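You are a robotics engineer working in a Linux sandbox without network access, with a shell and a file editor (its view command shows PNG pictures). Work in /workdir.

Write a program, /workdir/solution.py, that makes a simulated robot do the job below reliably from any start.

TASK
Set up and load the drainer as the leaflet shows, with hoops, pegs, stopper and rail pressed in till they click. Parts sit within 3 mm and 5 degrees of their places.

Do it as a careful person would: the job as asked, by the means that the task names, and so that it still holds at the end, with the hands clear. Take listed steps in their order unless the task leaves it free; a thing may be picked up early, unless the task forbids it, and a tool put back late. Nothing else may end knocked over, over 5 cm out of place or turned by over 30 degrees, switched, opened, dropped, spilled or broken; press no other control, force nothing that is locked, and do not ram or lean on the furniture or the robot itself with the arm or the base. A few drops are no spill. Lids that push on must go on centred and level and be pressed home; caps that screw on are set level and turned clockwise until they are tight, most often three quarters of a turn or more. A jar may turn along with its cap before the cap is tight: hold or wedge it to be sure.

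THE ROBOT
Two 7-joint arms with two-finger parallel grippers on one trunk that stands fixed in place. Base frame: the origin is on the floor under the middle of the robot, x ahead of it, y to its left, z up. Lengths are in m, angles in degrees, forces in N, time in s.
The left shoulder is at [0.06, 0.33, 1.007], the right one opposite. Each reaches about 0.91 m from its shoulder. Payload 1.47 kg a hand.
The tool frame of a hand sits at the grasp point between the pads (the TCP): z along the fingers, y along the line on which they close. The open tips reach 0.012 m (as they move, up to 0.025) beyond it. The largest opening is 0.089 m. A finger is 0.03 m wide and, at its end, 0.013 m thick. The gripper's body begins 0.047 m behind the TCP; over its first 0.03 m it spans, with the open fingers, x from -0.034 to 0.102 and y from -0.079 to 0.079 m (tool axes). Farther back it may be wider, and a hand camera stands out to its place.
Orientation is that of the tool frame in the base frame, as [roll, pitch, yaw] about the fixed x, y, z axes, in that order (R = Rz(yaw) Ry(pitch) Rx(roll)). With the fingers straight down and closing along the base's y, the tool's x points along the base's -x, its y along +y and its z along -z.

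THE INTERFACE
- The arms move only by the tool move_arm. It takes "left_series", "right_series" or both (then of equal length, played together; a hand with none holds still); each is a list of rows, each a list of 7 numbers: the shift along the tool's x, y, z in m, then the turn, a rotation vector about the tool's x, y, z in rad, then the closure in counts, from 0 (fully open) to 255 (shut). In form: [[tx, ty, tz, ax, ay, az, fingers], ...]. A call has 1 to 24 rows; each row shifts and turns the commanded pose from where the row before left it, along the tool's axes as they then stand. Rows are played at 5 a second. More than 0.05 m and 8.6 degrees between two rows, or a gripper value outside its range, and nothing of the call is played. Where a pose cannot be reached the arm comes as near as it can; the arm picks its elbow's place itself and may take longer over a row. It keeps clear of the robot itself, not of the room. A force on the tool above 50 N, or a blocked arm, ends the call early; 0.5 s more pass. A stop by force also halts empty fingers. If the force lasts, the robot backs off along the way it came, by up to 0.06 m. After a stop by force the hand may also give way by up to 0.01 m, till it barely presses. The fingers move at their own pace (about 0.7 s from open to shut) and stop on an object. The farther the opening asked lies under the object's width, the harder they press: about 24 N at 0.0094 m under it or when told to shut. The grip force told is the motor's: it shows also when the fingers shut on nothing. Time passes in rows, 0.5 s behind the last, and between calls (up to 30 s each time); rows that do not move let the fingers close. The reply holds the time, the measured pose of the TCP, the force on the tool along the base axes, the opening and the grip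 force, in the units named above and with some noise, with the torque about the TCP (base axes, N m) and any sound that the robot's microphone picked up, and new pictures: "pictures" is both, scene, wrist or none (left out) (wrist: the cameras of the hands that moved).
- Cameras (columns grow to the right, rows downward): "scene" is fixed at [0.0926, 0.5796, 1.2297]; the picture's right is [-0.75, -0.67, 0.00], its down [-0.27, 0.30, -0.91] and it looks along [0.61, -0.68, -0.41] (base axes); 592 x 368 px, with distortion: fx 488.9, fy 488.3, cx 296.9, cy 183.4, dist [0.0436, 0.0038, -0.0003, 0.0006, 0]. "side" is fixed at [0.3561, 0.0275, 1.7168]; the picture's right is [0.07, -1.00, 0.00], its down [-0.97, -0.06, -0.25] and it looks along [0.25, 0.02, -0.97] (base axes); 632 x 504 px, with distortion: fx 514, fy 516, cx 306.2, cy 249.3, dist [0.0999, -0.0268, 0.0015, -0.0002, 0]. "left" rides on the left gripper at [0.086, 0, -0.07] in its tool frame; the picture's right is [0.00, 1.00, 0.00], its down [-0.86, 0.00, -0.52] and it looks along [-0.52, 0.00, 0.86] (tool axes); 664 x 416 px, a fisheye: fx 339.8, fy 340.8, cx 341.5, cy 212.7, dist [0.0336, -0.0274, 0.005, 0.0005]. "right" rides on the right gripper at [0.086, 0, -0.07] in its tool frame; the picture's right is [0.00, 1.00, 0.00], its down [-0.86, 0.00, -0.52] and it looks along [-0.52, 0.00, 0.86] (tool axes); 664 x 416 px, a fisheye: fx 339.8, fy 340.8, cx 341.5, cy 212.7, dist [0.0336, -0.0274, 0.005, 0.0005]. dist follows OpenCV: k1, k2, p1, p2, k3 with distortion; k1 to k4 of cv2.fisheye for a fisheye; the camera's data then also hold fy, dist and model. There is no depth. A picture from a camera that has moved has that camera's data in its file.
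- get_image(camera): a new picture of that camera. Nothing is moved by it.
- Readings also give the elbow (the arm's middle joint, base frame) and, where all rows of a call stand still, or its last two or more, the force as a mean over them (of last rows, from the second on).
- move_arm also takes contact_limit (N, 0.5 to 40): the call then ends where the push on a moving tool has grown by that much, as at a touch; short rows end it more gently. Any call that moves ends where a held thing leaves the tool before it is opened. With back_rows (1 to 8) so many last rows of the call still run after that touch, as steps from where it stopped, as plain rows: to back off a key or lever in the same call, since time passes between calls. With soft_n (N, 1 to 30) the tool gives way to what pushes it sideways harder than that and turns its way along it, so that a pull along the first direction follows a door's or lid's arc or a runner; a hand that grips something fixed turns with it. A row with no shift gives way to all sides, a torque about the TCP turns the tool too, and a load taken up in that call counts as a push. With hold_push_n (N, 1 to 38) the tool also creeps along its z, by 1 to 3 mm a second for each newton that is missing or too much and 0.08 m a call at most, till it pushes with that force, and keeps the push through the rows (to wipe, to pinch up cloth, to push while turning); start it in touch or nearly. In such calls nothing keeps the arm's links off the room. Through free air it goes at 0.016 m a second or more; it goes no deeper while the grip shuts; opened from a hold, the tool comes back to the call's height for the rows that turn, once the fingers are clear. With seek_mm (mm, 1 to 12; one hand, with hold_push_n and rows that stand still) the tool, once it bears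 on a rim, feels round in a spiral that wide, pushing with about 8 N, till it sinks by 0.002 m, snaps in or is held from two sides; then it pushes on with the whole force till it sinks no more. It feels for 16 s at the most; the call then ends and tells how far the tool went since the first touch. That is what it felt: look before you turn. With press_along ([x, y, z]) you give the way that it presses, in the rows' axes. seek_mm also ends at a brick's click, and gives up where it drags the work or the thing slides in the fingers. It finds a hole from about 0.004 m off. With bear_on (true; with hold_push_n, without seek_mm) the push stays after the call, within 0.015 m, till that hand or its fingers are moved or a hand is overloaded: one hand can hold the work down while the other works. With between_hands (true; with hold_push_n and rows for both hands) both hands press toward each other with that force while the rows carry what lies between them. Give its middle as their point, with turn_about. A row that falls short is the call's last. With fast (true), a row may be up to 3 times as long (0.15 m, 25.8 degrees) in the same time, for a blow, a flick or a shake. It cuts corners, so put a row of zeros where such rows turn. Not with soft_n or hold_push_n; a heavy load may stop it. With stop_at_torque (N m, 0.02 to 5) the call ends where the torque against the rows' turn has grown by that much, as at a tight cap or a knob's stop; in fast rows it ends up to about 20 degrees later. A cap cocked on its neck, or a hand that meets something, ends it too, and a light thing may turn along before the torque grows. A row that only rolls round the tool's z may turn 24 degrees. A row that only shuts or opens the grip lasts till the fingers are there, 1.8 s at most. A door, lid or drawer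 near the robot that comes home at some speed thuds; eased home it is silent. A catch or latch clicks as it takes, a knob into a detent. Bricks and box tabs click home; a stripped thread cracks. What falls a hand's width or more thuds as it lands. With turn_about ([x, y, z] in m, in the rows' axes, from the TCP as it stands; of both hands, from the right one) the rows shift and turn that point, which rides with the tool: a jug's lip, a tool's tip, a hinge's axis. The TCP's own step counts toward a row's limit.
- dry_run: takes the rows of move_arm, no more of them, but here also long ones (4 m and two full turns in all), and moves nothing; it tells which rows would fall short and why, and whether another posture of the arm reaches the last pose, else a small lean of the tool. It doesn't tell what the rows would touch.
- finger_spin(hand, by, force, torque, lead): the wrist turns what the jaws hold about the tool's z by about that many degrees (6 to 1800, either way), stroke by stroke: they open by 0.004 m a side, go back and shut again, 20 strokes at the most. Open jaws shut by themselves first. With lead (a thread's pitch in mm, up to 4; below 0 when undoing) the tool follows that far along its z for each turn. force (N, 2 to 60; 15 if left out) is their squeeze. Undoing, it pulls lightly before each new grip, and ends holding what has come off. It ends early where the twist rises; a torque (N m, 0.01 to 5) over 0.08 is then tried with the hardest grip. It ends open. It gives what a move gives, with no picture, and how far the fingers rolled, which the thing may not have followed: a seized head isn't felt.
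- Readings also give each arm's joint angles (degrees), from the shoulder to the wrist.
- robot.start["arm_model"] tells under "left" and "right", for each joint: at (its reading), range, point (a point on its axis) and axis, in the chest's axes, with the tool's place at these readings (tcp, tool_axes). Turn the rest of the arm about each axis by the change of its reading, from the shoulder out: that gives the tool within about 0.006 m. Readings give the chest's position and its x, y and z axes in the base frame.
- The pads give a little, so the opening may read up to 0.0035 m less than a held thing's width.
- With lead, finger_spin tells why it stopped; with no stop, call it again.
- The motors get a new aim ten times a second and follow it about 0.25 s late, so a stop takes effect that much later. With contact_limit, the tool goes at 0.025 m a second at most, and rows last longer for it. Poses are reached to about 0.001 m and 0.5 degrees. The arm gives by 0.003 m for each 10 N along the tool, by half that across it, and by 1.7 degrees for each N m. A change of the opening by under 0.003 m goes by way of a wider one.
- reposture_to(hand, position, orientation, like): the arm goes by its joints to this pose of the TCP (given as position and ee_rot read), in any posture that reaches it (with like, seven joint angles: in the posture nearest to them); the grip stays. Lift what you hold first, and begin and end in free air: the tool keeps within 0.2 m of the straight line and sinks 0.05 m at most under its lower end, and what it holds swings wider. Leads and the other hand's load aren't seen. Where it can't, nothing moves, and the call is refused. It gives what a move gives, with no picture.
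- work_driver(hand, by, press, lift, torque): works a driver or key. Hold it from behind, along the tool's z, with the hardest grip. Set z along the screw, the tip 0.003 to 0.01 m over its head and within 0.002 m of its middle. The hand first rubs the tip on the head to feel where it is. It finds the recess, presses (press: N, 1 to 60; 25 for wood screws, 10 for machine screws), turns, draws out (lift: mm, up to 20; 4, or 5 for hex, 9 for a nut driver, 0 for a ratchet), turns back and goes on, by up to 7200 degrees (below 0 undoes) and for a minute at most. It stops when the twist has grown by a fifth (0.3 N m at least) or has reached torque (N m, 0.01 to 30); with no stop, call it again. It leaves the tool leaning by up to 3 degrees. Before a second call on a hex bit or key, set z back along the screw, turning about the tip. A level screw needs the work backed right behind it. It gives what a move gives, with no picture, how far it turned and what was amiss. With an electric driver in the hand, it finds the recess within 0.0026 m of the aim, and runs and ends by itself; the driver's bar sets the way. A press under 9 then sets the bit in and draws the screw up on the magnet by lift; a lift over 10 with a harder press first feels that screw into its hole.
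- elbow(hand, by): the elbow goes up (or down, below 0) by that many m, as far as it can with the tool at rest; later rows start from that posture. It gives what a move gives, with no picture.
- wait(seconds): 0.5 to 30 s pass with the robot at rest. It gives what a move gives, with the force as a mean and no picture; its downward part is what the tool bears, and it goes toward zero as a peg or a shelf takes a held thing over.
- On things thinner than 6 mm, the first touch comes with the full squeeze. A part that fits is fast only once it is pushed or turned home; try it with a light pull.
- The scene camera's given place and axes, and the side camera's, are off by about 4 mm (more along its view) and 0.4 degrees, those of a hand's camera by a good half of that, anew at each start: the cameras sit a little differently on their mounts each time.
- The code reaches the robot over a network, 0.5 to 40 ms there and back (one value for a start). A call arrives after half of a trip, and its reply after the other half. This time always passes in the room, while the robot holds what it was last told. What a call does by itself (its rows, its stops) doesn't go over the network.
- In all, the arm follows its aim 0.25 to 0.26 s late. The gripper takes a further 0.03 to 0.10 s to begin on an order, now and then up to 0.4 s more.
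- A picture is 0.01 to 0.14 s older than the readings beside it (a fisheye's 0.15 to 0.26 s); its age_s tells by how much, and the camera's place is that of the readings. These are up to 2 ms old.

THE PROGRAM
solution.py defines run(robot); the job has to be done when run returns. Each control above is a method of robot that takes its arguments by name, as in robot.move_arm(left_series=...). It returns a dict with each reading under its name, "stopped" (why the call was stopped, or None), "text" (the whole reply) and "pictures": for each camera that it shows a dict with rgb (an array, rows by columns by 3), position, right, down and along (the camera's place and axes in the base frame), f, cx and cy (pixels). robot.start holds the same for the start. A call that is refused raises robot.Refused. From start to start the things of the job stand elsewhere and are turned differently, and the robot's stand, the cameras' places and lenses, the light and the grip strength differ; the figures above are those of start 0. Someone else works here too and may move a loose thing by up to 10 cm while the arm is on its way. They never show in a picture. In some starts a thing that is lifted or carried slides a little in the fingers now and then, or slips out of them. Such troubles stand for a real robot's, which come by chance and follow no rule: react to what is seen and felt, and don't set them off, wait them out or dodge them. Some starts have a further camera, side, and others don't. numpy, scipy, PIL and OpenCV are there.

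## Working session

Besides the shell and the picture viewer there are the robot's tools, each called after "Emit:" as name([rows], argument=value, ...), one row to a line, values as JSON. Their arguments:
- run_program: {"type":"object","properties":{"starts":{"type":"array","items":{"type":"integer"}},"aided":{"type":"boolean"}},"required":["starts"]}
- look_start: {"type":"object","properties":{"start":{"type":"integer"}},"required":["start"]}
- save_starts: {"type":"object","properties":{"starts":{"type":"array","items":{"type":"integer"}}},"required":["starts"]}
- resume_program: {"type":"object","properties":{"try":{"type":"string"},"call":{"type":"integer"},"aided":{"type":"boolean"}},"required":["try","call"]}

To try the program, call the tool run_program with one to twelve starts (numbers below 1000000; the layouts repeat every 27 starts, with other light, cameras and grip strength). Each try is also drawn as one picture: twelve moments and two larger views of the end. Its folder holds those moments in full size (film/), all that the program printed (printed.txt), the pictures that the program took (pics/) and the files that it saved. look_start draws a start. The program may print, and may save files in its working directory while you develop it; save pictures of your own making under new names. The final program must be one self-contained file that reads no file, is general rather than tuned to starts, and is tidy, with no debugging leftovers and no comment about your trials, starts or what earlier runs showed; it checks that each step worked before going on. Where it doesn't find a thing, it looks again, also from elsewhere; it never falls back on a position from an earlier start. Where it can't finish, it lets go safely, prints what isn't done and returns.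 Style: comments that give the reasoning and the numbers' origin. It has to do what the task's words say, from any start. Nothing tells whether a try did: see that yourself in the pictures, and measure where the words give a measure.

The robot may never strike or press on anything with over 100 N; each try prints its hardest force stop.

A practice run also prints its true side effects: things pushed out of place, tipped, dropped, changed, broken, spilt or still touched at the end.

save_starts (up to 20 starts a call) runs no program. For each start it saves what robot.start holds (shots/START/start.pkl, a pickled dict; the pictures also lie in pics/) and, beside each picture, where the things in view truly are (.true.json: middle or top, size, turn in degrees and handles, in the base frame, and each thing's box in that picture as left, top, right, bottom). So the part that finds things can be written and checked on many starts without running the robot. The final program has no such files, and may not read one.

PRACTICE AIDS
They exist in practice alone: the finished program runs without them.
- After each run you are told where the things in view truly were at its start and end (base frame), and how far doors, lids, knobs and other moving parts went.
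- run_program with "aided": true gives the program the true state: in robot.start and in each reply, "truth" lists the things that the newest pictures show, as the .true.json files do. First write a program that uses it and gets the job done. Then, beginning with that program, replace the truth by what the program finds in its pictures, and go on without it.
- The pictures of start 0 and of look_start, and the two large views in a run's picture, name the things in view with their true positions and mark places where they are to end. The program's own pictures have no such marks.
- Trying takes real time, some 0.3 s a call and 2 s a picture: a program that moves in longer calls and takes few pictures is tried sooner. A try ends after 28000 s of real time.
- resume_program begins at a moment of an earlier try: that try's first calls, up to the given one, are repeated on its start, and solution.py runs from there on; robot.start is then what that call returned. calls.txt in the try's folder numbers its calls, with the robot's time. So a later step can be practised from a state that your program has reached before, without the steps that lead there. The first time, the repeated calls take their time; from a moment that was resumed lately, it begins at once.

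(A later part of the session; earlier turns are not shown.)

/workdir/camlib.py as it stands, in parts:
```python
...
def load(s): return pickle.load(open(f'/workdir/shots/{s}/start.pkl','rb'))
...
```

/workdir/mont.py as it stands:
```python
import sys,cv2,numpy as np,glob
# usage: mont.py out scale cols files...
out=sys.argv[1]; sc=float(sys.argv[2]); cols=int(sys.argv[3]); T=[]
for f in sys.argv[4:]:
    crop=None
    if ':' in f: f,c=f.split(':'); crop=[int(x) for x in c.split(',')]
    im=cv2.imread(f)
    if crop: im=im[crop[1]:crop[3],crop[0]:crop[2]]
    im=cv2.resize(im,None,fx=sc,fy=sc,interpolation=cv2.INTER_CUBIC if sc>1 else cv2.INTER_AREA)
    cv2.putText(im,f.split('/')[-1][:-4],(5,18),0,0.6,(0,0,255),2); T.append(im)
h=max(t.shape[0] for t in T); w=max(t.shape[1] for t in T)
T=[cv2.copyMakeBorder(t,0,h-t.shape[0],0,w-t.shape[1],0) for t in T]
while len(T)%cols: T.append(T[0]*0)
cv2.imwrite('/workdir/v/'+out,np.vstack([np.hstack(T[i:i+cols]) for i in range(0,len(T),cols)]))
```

```bash
cd /workdir && ls runs | tr '\n' ' '; echo; cat e4.py | head -90; head -30 runs/009_start28/calls.txt | cut -c1-200
```

```text
003_start11 004_start0 005_start21 006_start21 007_start0 008_start0 009_start28 009_start31 009_start33 009_start35 009_start36 009_start37 009_start38 009_start39 009_start40 009_start44 009_start50 009_start53 
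def run(robot):
    R=H(robot,'right'); L=H(robot,'left'); y0=-0.005; X=0.7015; Z=0.752; up=np.array([0,0,1.])
    L.go([0.40,0.35,1.10])
    jump(R,[0.50,-0.28,1.0],ori(0,15)); jump(L,[0.50,0.30,1.0],ori(0,15))
    def job(A,name,src,dst,hg,w,O,depth,probe):
        src=np.array(src); dst=np.array(dst)
        off=hg*up-O[:,2]*(tip(w)-0.012)
        A.go(src+off+0.12*up,O,g=cnt(w+0.016),verbose=False); settle(A,src+off+0.02*up); settle(A,src+off)
        grip(A,255); A.pic()
        A.go(src+off+0.02*up,step=0.01); A.go(src+off+0.12*up); A.go(dst+off+0.13*up)
        settle(A,dst+off+(depth+0.003)*up); A.pic()
        if probe:
            for i in range(40):
                r=A.go(A.p-0.001*up,verbose=False); print('  left %.1f cmd %.1f'%((A.mp-dst-off)[2]*1000,(A.p-dst-off)[2]*1000),((A.mp-A.p)*1000).round(1),A.F,r[A.h+'_torque'],extra(r))
                if A.F[2]>32 or r['stopped']: break
        else:
            r=A.go(dst+off+0.006*up,step=0.003,contact_limit=4); print(extra(r))
            d=A.R.T@-up
            r=robot.move_arm(**{A.h+'_series':[[0,0,0,0,0,0,255]]*10},hold_push_n=25,seek_mm=3,press_along=[float(x) for x in d]); A.upd(r)
            print('  seek',((A.mp-dst-off)*1000).round(1),A.F,extra(r)); A.p,A.R=A.mp.copy(),A.mR.copy()
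            A.upd(robot.wait(seconds=0.5)); print(A.mp,A.F)
        r=A.go(A.p+0.003*up); grip(A,cnt(w+0.006)); A.go(A.p+0.10*up); tru(robot,name)
    for i in range(3):
        job(L,'hoop',[0.5615,y0+0.11-0.045*i,Z],[X,y0+0.11-0.03*i,Z+0.004],0.070,0.012,ori(0,20),0.016,i<2)
    L.go([0.50,0.30,1.0])
    for i in range(2):
        job(R,'peg',[0.5615,y0-0.03-0.045*i,Z],[X+0.035-0.07*i,y0-0.008,Z+0.004],0.046,0.014,ori(0,20),0.016,i<1)
    job(R,'stopper',[0.607,-0.322,Z],[X-0.052,y0-0.075,Z+0.008],0.022,0.018,ori(0,0),0.008,True)
    job(R,'rail',[0.7115,y0-0.185,Z],[X+0.015,y0-0.117,Z+0.004],0.105,0.006,ori(0,20),0.016,True)
    R.look([0.70,-0.05,1.05],ori(0,25))
1 1.8 s move_arm
2 6.7 s reposture_to
3 8.8 s move_arm
4 9.8 s move_arm
5 12.1 s move_arm
6 13.1 s move_arm
7 15.5 s move_arm
8 16.4 s move_arm
9 19.3 s move_arm
10 20.9 s move_arm
11 22.9 s move_arm
12 27.6 s reposture_to
13 29.7 s move_arm
14 30.6 s move_arm
15 32.9 s move_arm
16 33.8 s move_arm
17 36.9 s move_arm
18 38.6 s move_arm
19 41.0 s move_arm
20 41.9 s move_arm
21 43.8 s move_arm
```

```bash
cd /workdir && grep -n -i -E "snap|seek|felt|heard" runs/007_start0/printed.txt | cut -c1-420 | head -24; cat e5.py | head -70
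```

```text
36:  left 3.0 cmd -7.0 [ 2.3 -0.8 10. ] [-0.8  1.7 10.1] [0.03, -0.21, 0.0] ["left joints allow a turn about the tool's z of: [230.0, -180.0]", 'heard: snap']
84:  left 7.2 cmd -4.0 [ 1.  -0.4 11.2] [-6.8  2.7 11.2] [0.06, -0.04, -0.01] ["left joints allow a turn about the tool's z of: [230.0, -180.0]", 'heard: snap']
115:  seek [ 2.8 -0.5  8.6] [ 0.  -0.1  0. ] ["left joints allow a turn about the tool's z of: [230.0, -170.0]", 'the left tool went since the first touch: [0.0001, 0.0, -0.0016]', 'heard: snap', 'stopped in row 10 (left hand): it sank and bears again, or is held from two sides; the commanded pose is now the measured one']
150:  left 3.6 cmd -3.0 [-0.1 -0.3  6.6] [-1.1 -2.8  7.6] [-0.01, -0.1, 0.03] ["right joints allow a turn about the tool's z of: [160.0, -230.0]", 'heard: snap']
182:  seek [1.5 0.3 6.2] [ 0.5 -0.2  0.7] ["right joints allow a turn about the tool's z of: [170.0, -240.0]", 'the right tool went since the first touch: [0.0014, 0.0008, -0.0099]', 'heard: snap', 'stopped in row 10 (right hand): it sank and bears again, or is held from two sides; the commanded pose is now the measured one']
211:  left 0.2 cmd -6.0 [1.4 0.1 6.2] [-0.5 -0.6  8.8] [0.02, 0.06, -0.02] ["right joints allow a turn about the tool's z of: [170.0, -220.0]", 'heard: snap']
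262:  left 7.0 cmd -3.0 [ 1.8  0.4 10. ] [-4.  -1.  10.1] [-0.04, -0.07, 0.02] ["right joints allow a turn about the tool's z of: [180.0, -230.0]", 'heard: snap']
def run(robot):
    R=H(robot,'right'); L=H(robot,'left'); y0=-0.004; X=0.705; Z=0.752; up=np.array([0,0,1.])
    def lower(A,dz,lim=3):
        r=A.go(A.p-dz*up,step=0.005,contact_limit=lim); print(extra(r))
    # cup
    O=Rz(17+90)@ori(0,15); c=np.array([0.712,-0.283,Z]); off=0.082*up-O[:,2]*(tip(0.057)-0.012)
    R.go([0.6,-0.25,0.97],ori(0,15),g=0)
    R.go(c+off+0.10*up,O); servo(R,c+off); grip(R,255); R.pic(); R.go(c+off+0.15*up); tru(robot,'cup')
    O=ori(0,15); off=0.082*up-O[:,2]*(tip(0.057)-0.012); d=np.array([X+0.015,y0-0.117+0.003+0.001+0.0155,0.870-0.085])
    R.go(d+off+0.11*up,O); servo(R,d+off+0.025*up); R.pic(); tru(robot,'cup'); lower(R,0.035); print((R.mp-d-off)*1000); grip(R,cnt(0.07)); R.go(R.p+0.08*up); tru(robot,'cup'); R.pic()
    # divider
    hd=np.array([np.sin(np.radians(25)),-np.cos(np.radians(25)),0]); O=ori(-65,-15); head=np.array([0.5935,-0.141,0.758])+0.042*hd
    p=head+0.008*hd-O[:,2]*(tip(0.026))-0.001*up
    jump(R,p+0.2*up,O); grip(R,cnt(0.045)); servo(R,p+0.02*up); R.pic(); lower(R,0.02,2); grip(R,255); R.pic(); R.go(R.p+0.15*up); T=tru(robot,'divider'); print(R.mp); R.pic()
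    Rd=np.stack([np.cross(np.cross(hd,np.cross(up,hd)),hd)*0+np.cross(up,hd),np.zeros(3),hd],1)
    t=np.radians(3); hz=hd*np.cos(t)+up*np.sin(t); hx=np.cross(up,hd); Rd=np.stack([hx,np.cross(hz,hx),hz],1)
    G=Rd.T@R.mR; gp=Rd.T@(R.mp-np.array(T[0]['centre']))
    for s in (1,-1):
        Rg=np.stack([[0,s,0],np.cross(up,[0,s,0]),up],1)
        if (Rg@G)[0,2]>0: break
    cup=tru(robot,'cutlery')[0]['centre']; goal=np.array([cup[0],cup[1]+0.0063,0.785+0.003+0.0495])
    O=Rg@G; p=goal+Rg@gp; print(O.round(2),p)
    jump(R,p+0.14*up,O); servo(R,p+0.09*up); R.pic(); tru(robot,'divider'); lower(R,0.087); print((R.mp-p)*1000); tru(robot,'divider'); grip(R,cnt(0.036)); R.go(R.p+0.08*up); tru(robot,'cup')
    R.go([0.5,-0.3,1.0])
    # saucers
    for i,roll in ((0,0),(1,-8)):
        O=ori(0,20,roll); c=np.array([0.717,0.191+0.065*i,0.813]); off=-ori(0,20)[:,2]*0.048+np.array([0,-0.003,0])-O[:,2]*0.023
        L.go(c+off+0.1*up,O,g=cnt(0.03)); servo(L,c+off); grip(L,255); tru(robot,'saucer'); L.pic(); L.go(L.p+0.12*up); tru(robot,'saucer'); L.pic(); print(L.mp)
        d=np.array([X,y0+0.095-0.03*i,0.833])
        L.go(d+off+0.1*up); servo(L,d+off+0.075*up); lower(L,0.085); print((L.mp-d-off)*1000); tru(robot,'saucer'); grip(L,cnt(0.022)); L.go(L.p+0.08*up); tru(robot,'saucer'); L.pic()
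    for i in (0,1):
        O=ori(0,20); c=np.array([0.572,0.185+0.09*i,Z]); off=0.058*up-O[:,2]*(tip(0.05)-0.012)
        L.go(c+off+0.15*up,O,g=cnt(0.075)); servo(L,c+off); grip(L,cnt(0.04)); L.pic(); L.go(L.p+0.16*up); tru(robot,'glass')
        d=np.array([X+0.035-0.07*i,y0-0.008,0.76])
        L.go(d+off+0.15*up); servo(L,d+off+0.07*up); servo(L,d+off+0.008*up); lower(L,0.015); print((L.mp-d-off)*1000); grip(L,cnt(0.062)); L.go(L.p+0.13*up); tru(robot,'glass')
    L.look([0.70,0.0,1.08],ori(0,25)); L.look([0.55,0.0,1.0],ori(0,55))
```

```bash
cd /workdir && sed -e 's/\["\(left\|right\) joints allow[^"]*"//' runs/007_start0/printed.txt | sed -n '26,46p;74,92p;112,120p;142,156p;180,186p;203,216p;252,272p' | cut -c1-190; cat runs/008_start0/printed.txt | grep -E "stopped|heard" | cut -c1-260 | head -12
```

```text
  left 5.0 cmd 3.0 [0.3 0.1 2. ] [0.7 1.2 1.4] [0.07, -0.04, -0.01] ]
  left 4.9 cmd 2.0 [0.4 0.1 2.9] [-0.6  0.5  3.8] [0.06, 0.01, -0.03] ]
  left 4.9 cmd 1.0 [0.6 0.  3.9] [-1.   1.7  4.2] [0.09, -0.01, -0.03] ]
  left 4.7 cmd -0.0 [ 1.  -0.1  4.7] [-0.1  1.5  5.1] [0.05, 0.04, -0.02] ]
  left 4.5 cmd -1.0 [ 1.3 -0.6  5.5] [-0.5  1.   6.6] [0.11, -0.02, 0.04] ]
  left 4.5 cmd -2.0 [ 1.4 -0.6  6.5] [0.2 0.6 6.1] [0.09, -0.02, 0.01] ]
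  left 4.3 cmd -3.0 [ 2.  -1.   7.3] [-0.3  2.6  6.9] [0.12, -0.01, 0.05] ]
  left 4.2 cmd -4.0 [ 2.2 -1.   8.2] [-0.4  0.9  8.3] [0.09, -0.02, 0.04] ]
  left 4.1 cmd -5.0 [ 2.4 -1.1  9.1] [0.5 2.2 8. ] [0.11, -0.03, 0.0] ]
  left 3.8 cmd -6.0 [ 2.5 -1.3  9.8] [1.  0.1 9.6] [0.09, -0.05, 0.07] ]
  left 3.0 cmd -7.0 [ 2.3 -0.8 10. ] [-0.8  1.7 10.1] [0.03, -0.21, 0.0] , 'heard: snap']
  left 2.9 cmd -8.0 [ 2.1 -0.7 10.9] [-2.3  1.9 10.8] [0.11, -0.18, 0.04] ]
  left 2.8 cmd -9.0 [ 2.  -0.7 11.8] [-1.7  1.8 11.4] [0.07, -0.18, 0.01] ]
  left 2.8 cmd -10.0 [ 2.1 -0.7 12.8] [-5.1  4.3 14.3] [0.03, -0.21, -0.02] ]
  left 2.8 cmd -11.0 [ 2.1 -0.7 13.8] [-6.1  4.2 15.3] [0.05, -0.14, 0.0] ]
  left 2.8 cmd -12.0 [ 2.2 -0.8 14.8] [-6.   4.2 16.1] [0.09, -0.09, 0.02] ]
  left 2.7 cmd -13.0 [ 2.2 -0.7 15.7] [-5.1  2.1 17. ] [0.1, -0.18, 0.05] ]
  left 2.6 cmd -14.0 [ 2.2 -0.8 16.6] [-7.3  3.8 17.7] [0.13, -0.18, 0.01] ]
  left 2.6 cmd -15.0 [ 2.3 -0.8 17.6] [-7.2  3.9 19.4] [0.11, -0.18, 0.06] ]
  left 2.5 cmd -16.0 [ 2.3 -0.8 18.5] [-8.   4.6 21.6] [0.11, -0.18, 0.02] ]
  left 2.5 cmd -17.0 [ 2.4 -0.8 19.5] [-10.4   5.7  22.2] [0.09, -0.2, 0.01] ]
  left 8.6 cmd 6.0 [0.5 0.4 2.6] [-0.4  0.1  0.3] [0.01, 0.0, -0.01] ]
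  left 8.5 cmd 5.0 [0.5 0.4 3.5] [-0.7 -0.5  2.6] [0.05, 0.06, 0.01] ]
  left 8.5 cmd 4.0 [0.5 0.4 4.5] [-1.1  0.6  3.4] [0.06, -0.01, 0.01] ]
  left 8.4 cmd 3.0 [ 1.3 -0.2  5.4] [-1.3  0.9  4.6] [0.08, 0.1, -0.01] ]
  left 8.4 cmd 2.0 [ 1.3 -0.3  6.4] [-2.4  0.2  5.4] [0.08, 0.17, -0.01] ]
  left 8.4 cmd 1.0 [ 1.  -0.1  7.4] [-1.3  0.9  4.4] [0.03, 0.06, 0.01] ]
  left 8.3 cmd -0.0 [1.  0.  8.3] [-0.9 -0.1  6.9] [0.03, 0.06, -0.04] ]
  left 8.2 cmd -1.0 [ 1.8 -0.4  9.2] [-2.9  0.4  7.3] [0.03, 0.19, -0.01] ]
  left 8.1 cmd -2.0 [ 1.6 -0.4 10.1] [-1.8  0.5  8.9] [0.05, 0.09, -0.04] ]
  left 7.9 cmd -3.0 [ 1.8 -0.6 10.9] [-2.5  0.5  9.7] [0.08, 0.12, -0.02] ]
  left 7.2 cmd -4.0 [ 1.  -0.4 11.2] [-6.8  2.7 11.2] [0.06, -0.04, -0.01] , 'heard: snap']
  left 7.2 cmd -5.0 [ 1.  -0.4 12.2] [-7.5  2.8 12.5] [0.1, -0.02, -0.02] ]
  left 7.2 cmd -6.0 [ 1.1 -0.4 13.2] [-7.6  2.7 10.9] [0.06, 0.0, -0.03] ]
  left 7.2 cmd -7.0 [ 1.1 -0.4 14.2] [-8.7  3.1 13.7] [0.07, 0.0, 0.04] ]
  left 7.1 cmd -8.0 [ 1.2 -0.4 15.1] [-10.7   3.5  14.7] [0.08, 0.01, 0.04] ]
  left 7.1 cmd -9.0 [ 1.2 -0.5 16.1] [-11.    4.5  16.3] [0.09, 0.05, 0.02] ]
  left 7.1 cmd -10.0 [ 1.3 -0.5 17.1] [-12.1   4.4  17.6] [0.12, 0.05, 0.03] ]
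  left 7.1 cmd -11.0 [ 1.4 -0.5 18.1] [-13.6   4.5  19.3] [0.13, 0.06, 0.07] ]
  left 7.0 cmd -12.0 [ 1.4 -0.6 19. ] [-14.5   5.4  20.4] [0.14, 0.04, -0.01] ]
settled [2.1 0.2 4.1] [-0.09  0.   -0.13] [20.3, 39.4, 7.2, 85.0, -20.5, 39.3, 39.1]
left go [0.6971 0.045  0.8442] err mm [ 2.4 -0.1  4.8] deg [-0.09 -0.1  -0.13] F [ 0.8 -1.3 -1. ] w 0.0121 q [20.5, 40.4, 6.8, 85.4, -20.9, 37.7, 39.6] None t 117.1
]
  seek [ 2.8 -0.5  8.6] [ 0.  -0.1  0. ] , 'the left tool went since the first touch: [0.0001, 0.0, -0.0016]', 'heard: snap', 'stopped in row 10 (left hand): it sank and bears again, or is h
[0.6999 0.0445 0.8468] [-0.5  0.2  0.4]
left go [0.6999 0.0445 0.8498] err mm [ 0.  0. -3.] deg [0. 0. 0.] F [-0.5 -1.6 -5. ] w 0.0121 q [20.7, 40.5, 6.5, 85.6, -20.6, 37.1, 39.6] None t 127.2
grip 203.0 w 0.0179 gf 0.2 F [-0.8  0.5 -0.7] None 129.6
left go [0.6999 0.0445 0.9498] err mm [ 0.4  1.9 -1.7] deg [-0.   0.2 -0. ] F [ 0.5  1.2 -1.6] w 0.0179 q [19.9, 33.9, 8.3, 79.5, -17.2, 49.7, 35.3] None t 130.7
TRUTH [('saucer hoop', [0.703, 0.104, 0.799], -90.0, 0), ('saucer hoop', [0.703, 0.074, 0.799], -90.0, 0), ('saucer hoop', [0.703, 0.044, 0.799], -90.0, 0)]
  left 4.8 cmd 5.0 [-0.6 -0.2 -0.2] [ 2.2 -0.9  1.3] [-0.07, -0.14, 0.0] ]
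  left 4.8 cmd 4.0 [-0.6 -0.1  0.8] [ 1.9 -1.6  1.3] [-0.07, -0.12, -0.04] ]
  left 4.7 cmd 3.0 [-0.8 -0.2  1.7] [ 3.4 -1.7  2.1] [0.0, -0.2, 0.03] ]
  left 4.7 cmd 2.0 [-0.6  0.1  2.7] [ 0.9 -2.4  5.5] [-0.14, -0.08, 0.0] ]
  left 4.6 cmd 1.0 [-0.6  0.1  3.6] [ 2.3 -1.2  5.6] [-0.09, -0.07, -0.01] ]
  left 4.5 cmd -0.0 [-0.1  0.4  4.5] [-0.4 -2.   5.7] [-0.14, -0.02, -0.01] ]
  left 4.5 cmd -1.0 [-0.3  0.4  5.5] [ 1.7 -2.   7.6] [-0.13, -0.08, 0.0] ]
  left 4.4 cmd -2.0 [-0.1  0.4  6.4] [-0.6 -2.2  8.3] [-0.09, -0.01, 0.0] ]
  left 3.6 cmd -3.0 [-0.1 -0.3  6.6] [-1.1 -2.8  7.6] [-0.01, -0.1, 0.03] , 'heard: snap']
  left 3.6 cmd -4.0 [-0.1 -0.3  7.6] [-1.1 -4.2  9.9] [-0.06, -0.08, -0.04] ]
  left 3.6 cmd -5.0 [ 0.  -0.2  8.6] [-5.6 -4.4 11.9] [-0.1, 0.04, -0.05] ]
  left 3.6 cmd -6.0 [ 0.  -0.1  9.6] [-4.3 -5.2 11.5] [-0.12, 0.04, 0.01] ]
  left 3.6 cmd -7.0 [ 0.  -0.1 10.6] [-4.3 -5.4 13.6] [-0.15, 0.08, -0.04] ]
  left 3.6 cmd -8.0 [ 0.1 -0.1 11.6] [-5.9 -6.3 14.6] [-0.14, 0.1, -0.05] ]
  left 3.6 cmd -9.0 [-0.1 -0.1 12.6] [-4.9 -4.8 15.6] [-0.16, 0.05, -0.06] ]
right go [ 0.6621 -0.013   0.8202] err mm [-0.2 -0.1 10.3] deg [-0.09 -0.5   0.07] F [ 1.6  0.1 -0.5] w 0.0141 q [23.7, 38.6, 7.3, 91.5, -25.7, 34.6, 47.9] stopped in row 5 (right hand): the
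, "stopped in row 5 (right hand): the force on the tool changed by as much as was asked; the commanded pose now lies on the row's line, as far along as the tool got"]
  seek [1.5 0.3 6.2] [ 0.5 -0.2  0.7] , 'the right tool went since the first touch: [0.0014, 0.0008, -0.0099]', 'heard: snap', 'stopped in row 10 (right hand): it sank and bears again, or is
[ 0.6636 -0.0127  0.8204] [0.6 0.2 0.5]
right go [ 0.6636 -0.0127  0.8234] err mm [ 0.  0. -3.] deg [0. 0. 0.] F [ 2.7  0.7 -4.1] w 0.0141 q [24.0, 40.0, 6.9, 90.7, -25.5, 34.2, 47.9] None t 200.1
grip 197.0 w 0.0197 gf 0.0 F [-0.6  0.5  0.1] None 202.1
right go [ 0.6636 -0.0127  0.9234] err mm [ 0.2 -1.1 -1.1] deg [-0.   0.1  0. ] F [-0.1  0.7  0.6] w 0.0197 q [22.7, 32.0, 9.5, 86.5, -21.1, 46.3, 42.7] None t 203.9
  left 1.6 cmd 2.0 [ 1.1  0.2 -0.4] [ 0.1 -0.2  0.2] [0.0, -0.05, 0.0] ]
  left 1.5 cmd 1.0 [1.  0.  0.5] [1.1 0.5 0.7] [0.03, -0.03, -0.02] ]
  left 1.4 cmd 0.0 [1.2 0.  1.4] [0.4 0.3 3.6] [-0.02, -0.02, 0.0] ]
  left 1.4 cmd -1.0 [1.2 0.  2.4] [-0.1  0.6  4.3] [0.03, 0.01, -0.01] ]
  left 1.3 cmd -2.0 [ 1.1 -0.1  3.3] [-0.9  0.7  4.7] [0.0, 0.02, 0.01] ]
  left 1.3 cmd -3.0 [ 1.2 -0.1  4.3] [-0.2  1.3  6.6] [0.02, 0.04, -0.04] ]
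  left 1.2 cmd -4.0 [1.2 0.  5.2] [ 0.2 -0.3  7.7] [-0.02, 0.01, 0.02] ]
  left 1.2 cmd -5.0 [1.3 0.1 6.2] [-0.6 -0.3  9.3] [-0.05, 0.04, -0.03] ]
  left 0.2 cmd -6.0 [1.4 0.1 6.2] [-0.5 -0.6  8.8] [0.02, 0.06, -0.02] , 'heard: snap']
  left 0.1 cmd -7.0 [1.4 0.1 7.1] [-1.9 -2.  10.3] [0.0, 0.08, -0.05] ]
  left 0.1 cmd -8.0 [1.4 0.1 8.1] [-2.4 -2.5 12.2] [-0.02, 0.14, -0.02] ]
  left 0.0 cmd -9.0 [1.5 0.2 9. ] [-5.  -2.  13.5] [-0.05, 0.1, -0.03] ]
  left 0.0 cmd -10.0 [ 1.5  0.2 10. ] [-5.2 -2.8 14.6] [-0.12, 0.14, 0.03] ]
  left 0.0 cmd -11.0 [ 1.4  0.1 11. ] [-4.6 -1.9 16.3] [-0.09, 0.07, -0.01] ]
  left 8.6 cmd 7.0 [0.4 0.8 1.6] [-1.2 -0.1  0.2] [-0.01, 0.04, 0.03] ]
  left 8.5 cmd 6.0 [0.4 0.9 2.5] [-1.   0.1  3. ] [-0.01, 0.08, 0.03] ]
  left 8.5 cmd 5.0 [0.9 0.9 3.5] [-1.1  0.3  5.2] [0.01, 0.17, -0.02] ]
  left 8.4 cmd 4.0 [1.3 0.8 4.4] [-1.5  0.2  4.9] [-0.03, 0.18, -0.01] ]
  left 8.3 cmd 3.0 [1.7 1.3 5.3] [-1.8  0.1  6.7] [-0.05, 0.09, 0.02] ]
  left 8.3 cmd 2.0 [1.6 1.2 6.3] [-1.6  0.   5.4] [-0.04, 0.13, 0.02] ]
  left 8.2 cmd 1.0 [1.7 1.2 7.2] [-0.8 -0.6  6.7] [-0.01, 0.07, -0.02] ]
  left 8.1 cmd 0.0 [1.5 0.9 8.1] [-1.1  0.4  7.3] [0.0, 0.06, -0.01] ]
  left 7.9 cmd -1.0 [2.4 0.9 8.9] [-1.9  0.8  7.7] [-0.02, 0.07, 0.01] ]
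  left 7.7 cmd -2.0 [2.7 0.7 9.7] [-0.9 -1.   9.5] [0.02, 0.03, 0.02] ]
  left 7.0 cmd -3.0 [ 1.8  0.4 10. ] [-4.  -1.  10.1] [-0.04, -0.07, 0.02] , 'heard: snap']
  left 7.0 cmd -4.0 [ 1.8  0.4 11. ] [-4.3 -1.3 10.6] [0.0, -0.05, 0.03] ]
  left 7.0 cmd -5.0 [ 1.8  0.4 12. ] [-4.5 -2.3 12.5] [-0.01, 0.01, 0.01] ]
  left 7.0 cmd -6.0 [ 1.9  0.4 13. ] [-6.7 -2.2 14.7] [-0.03, 0.04, 0.01] ]
  left 6.9 cmd -7.0 [ 1.9  0.4 13.9] [-6.7 -1.9 14.8] [-0.05, -0.01, 0.02] ]
  left 6.9 cmd -8.0 [ 2.   0.5 14.9] [-7.9 -2.5 15.7] [-0.04, -0.05, 0.05] ]
  left 6.9 cmd -9.0 [ 2.   0.5 15.9] [-8.5 -2.  16.8] [-0.05, -0.01, 0.01] ]
  left 6.6 cmd -10.0 [ 2.1  0.5 16.6] [-8.6 -3.9 18.8] [-0.06, -0.07, 0.0] ]
  left 6.2 cmd -11.0 [ 2.1  0.6 17.2] [-9.9 -2.3 18.5] [-0.05, -0.1, -0.01] ]
  left 3.3 cmd -12.0 [ 3.4  0.6 15.3] [-5.8 -2.1 14.8] [0.02, -0.19, 0.03] ]
  left 3.3 cmd -13.0 [ 3.4  0.6 16.3] [-6.9 -2.5 15.8] [-0.02, -0.17, 0.05] ]
right go [ 0.7177 -0.1015  0.8657] err mm [ 3.4  4.8 56.1] deg [ 0.19 -0.6   0.15] F [0.5 0.8 2.6] w 0.0569 q [23.9, 37.6, -4.4, 76.2, -3.4, 51.6, 22.5] stopped in row 2 (right hand): the force on the tool changed by as much as was asked; the commanded pose no
['stops so far: 3', "stopped in row 2 (right hand): the force on the tool changed by as much as was asked; the commanded pose now lies on the row's line, as far along as the tool got"]
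right go [ 0.7083 -0.0612  0.8978] err mm [-1.2 -0.2 25.7] deg [0.3  0.19 0.03] F [-1.   0.   1.2] w 0.028 q [54.7, 46.1, -22.3, 105.6, 50.4, -39.3, -11.8] stopped in row 15 (right hand): the force on the tool changed by as much as was asked; the commanded pos
['stops so far: 3', "stopped in row 15 (right hand): the force on the tool changed by as much as was asked; the commanded pose now lies on the row's line, as far along as the tool got"]
left go [0.6807 0.088  0.8897] err mm [ 0.2 -0.2 69.8] deg [-0.28 -0.1   0.2 ] F [ 0.   0.5 -1.2] w 0.0047 q [18.6, 25.8, 5.7, 90.2, -14.1, 46.3, 31.8] stopped in row 5 (left hand): the force on the tool changed by as much as was asked; the commanded pose now 
['heard: pop', 'stops so far: 3', "stopped in row 5 (left hand): the force on the tool changed by as much as was asked; the commanded pose now lies on the row's line, as far along as the tool got"]
left go [0.6808 0.0612 0.8895] err mm [-0.2  0.4 17.9] deg [ 0.47 -0.   -0.03] F [-0.3 -1.  -1.2] w 0.0047 q [17.4, 29.3, 7.3, 94.8, -7.3, 34.9, 26.8] stopped in row 15 (left hand): the force on the tool changed by as much as was asked; the commanded pose now 
['stops so far: 3', "stopped in row 15 (left hand): the force on the tool changed by as much as was asked; the commanded pose now lies on the row's line, as far along as the tool got"]
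left go [ 0.7365 -0.012   0.8206] err mm [ 2.2 -0.6 24.3] deg [-0.65 -0.7   0.06] F [-0.3  0.3  1.8] w 0.0545 q [26.1, 54.5, 4.9, 61.5, -18.2, 46.7, 39.0] stopped in row 2 (left hand): the force on the tool changed by as much as was asked; the commanded pose n
['stops so far: 4', "stopped in row 2 (left hand): the force on the tool changed by as much as was asked; the commanded pose now lies on the row's line, as far along as the tool got"]
left go [ 0.6665 -0.012   0.8206] err mm [ 0.3  0.4 12.4] deg [-0.19  0.4  -0.07] F [-1.1  0.2  1.1] w 0.0519 q [26.2, 41.8, 6.8, 85.3, -23.3, 38.2, 47.1] stopped in row 2 (left hand): the force on the tool changed by as much as was asked; the commanded pose n
['stops so far: 4', "stopped in row 2 (left hand): the force on the tool changed by as much as was asked; the commanded pose now lies on the row's line, as far along as the tool got"]
```

```bash
cd /workdir && python3 mont.py clutter.png 0.5 4 $(for s in 1 2 4 6 8 10 11 13 14 17 23 26; do ls shots/$s/pics/000_side.png 2>/dev/null || ls shots/$s/pics/000_scene.png; done) && python3 - <<'E'
import pickle
d=pickle.load(open('/workdir/shots/1/start.pkl','rb')); print(d['text'][:1500]); print({k:(v if k!='rgb' else v.shape) for k,v in d['pictures']['left'].items()})
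E
```

```text
time_s: 0.0
left_position: [0.3762, 0.1088, 1.0967]
left_ee_rot: [-180.0, 0.0, 180.0]
left_contact_force: [0.1, -0.1, 0.1]
left_torque: [0.0, -0.01, -0.01]
left_gripper_width: 0.0891
left_grasp_force: 0.1
left_joint angles: [60.3, -19.1, -20.7, 113.5, -6.7, 84.5, -138.7]
left_elbow: [0.0529, 0.3801, 1.2992]
right_position: [0.395, -0.2412, 1.0653]
right_ee_rot: [-180.0, 0.0, -180.0]
right_contact_force: [-0.1, -0.1, 0.2]
right_torque: [-0.02, 0.02, 0.02]
right_gripper_width: 0.0886
right_grasp_force: 0.1
right_joint angles: [75.8, -40.0, -43.2, 124.0, -26.1, 87.7, -138.8]
right_elbow: [0.0563, -0.4932, 1.2566]
chest position: [-0.0, 0.0001, 1.007]
chest axes: [[1.0, 0.0, 0.0], [0.0, 1.0, 0.0], [0.0, 0.0, 1.0]]
{'position': array([0.2907, 0.1074, 1.1663]), 'right': array([-0.0014,  1.    ,  0.0014]), 'down': array([8.560e-01, 5.000e-04, 5.171e-01]), 'along': array([ 0.5171,  0.0019, -0.856 ]), 'f': 339.8, 'cx': 341.5, 'cy': 212.7, 'fy': 340.8, 'dist': array([ 0.0336, -0.0274,  0.005 ,  0.0005]), 'model': 'fisheye', 'age_s': 0.184, 'rgb': (416, 664, 3)}
```

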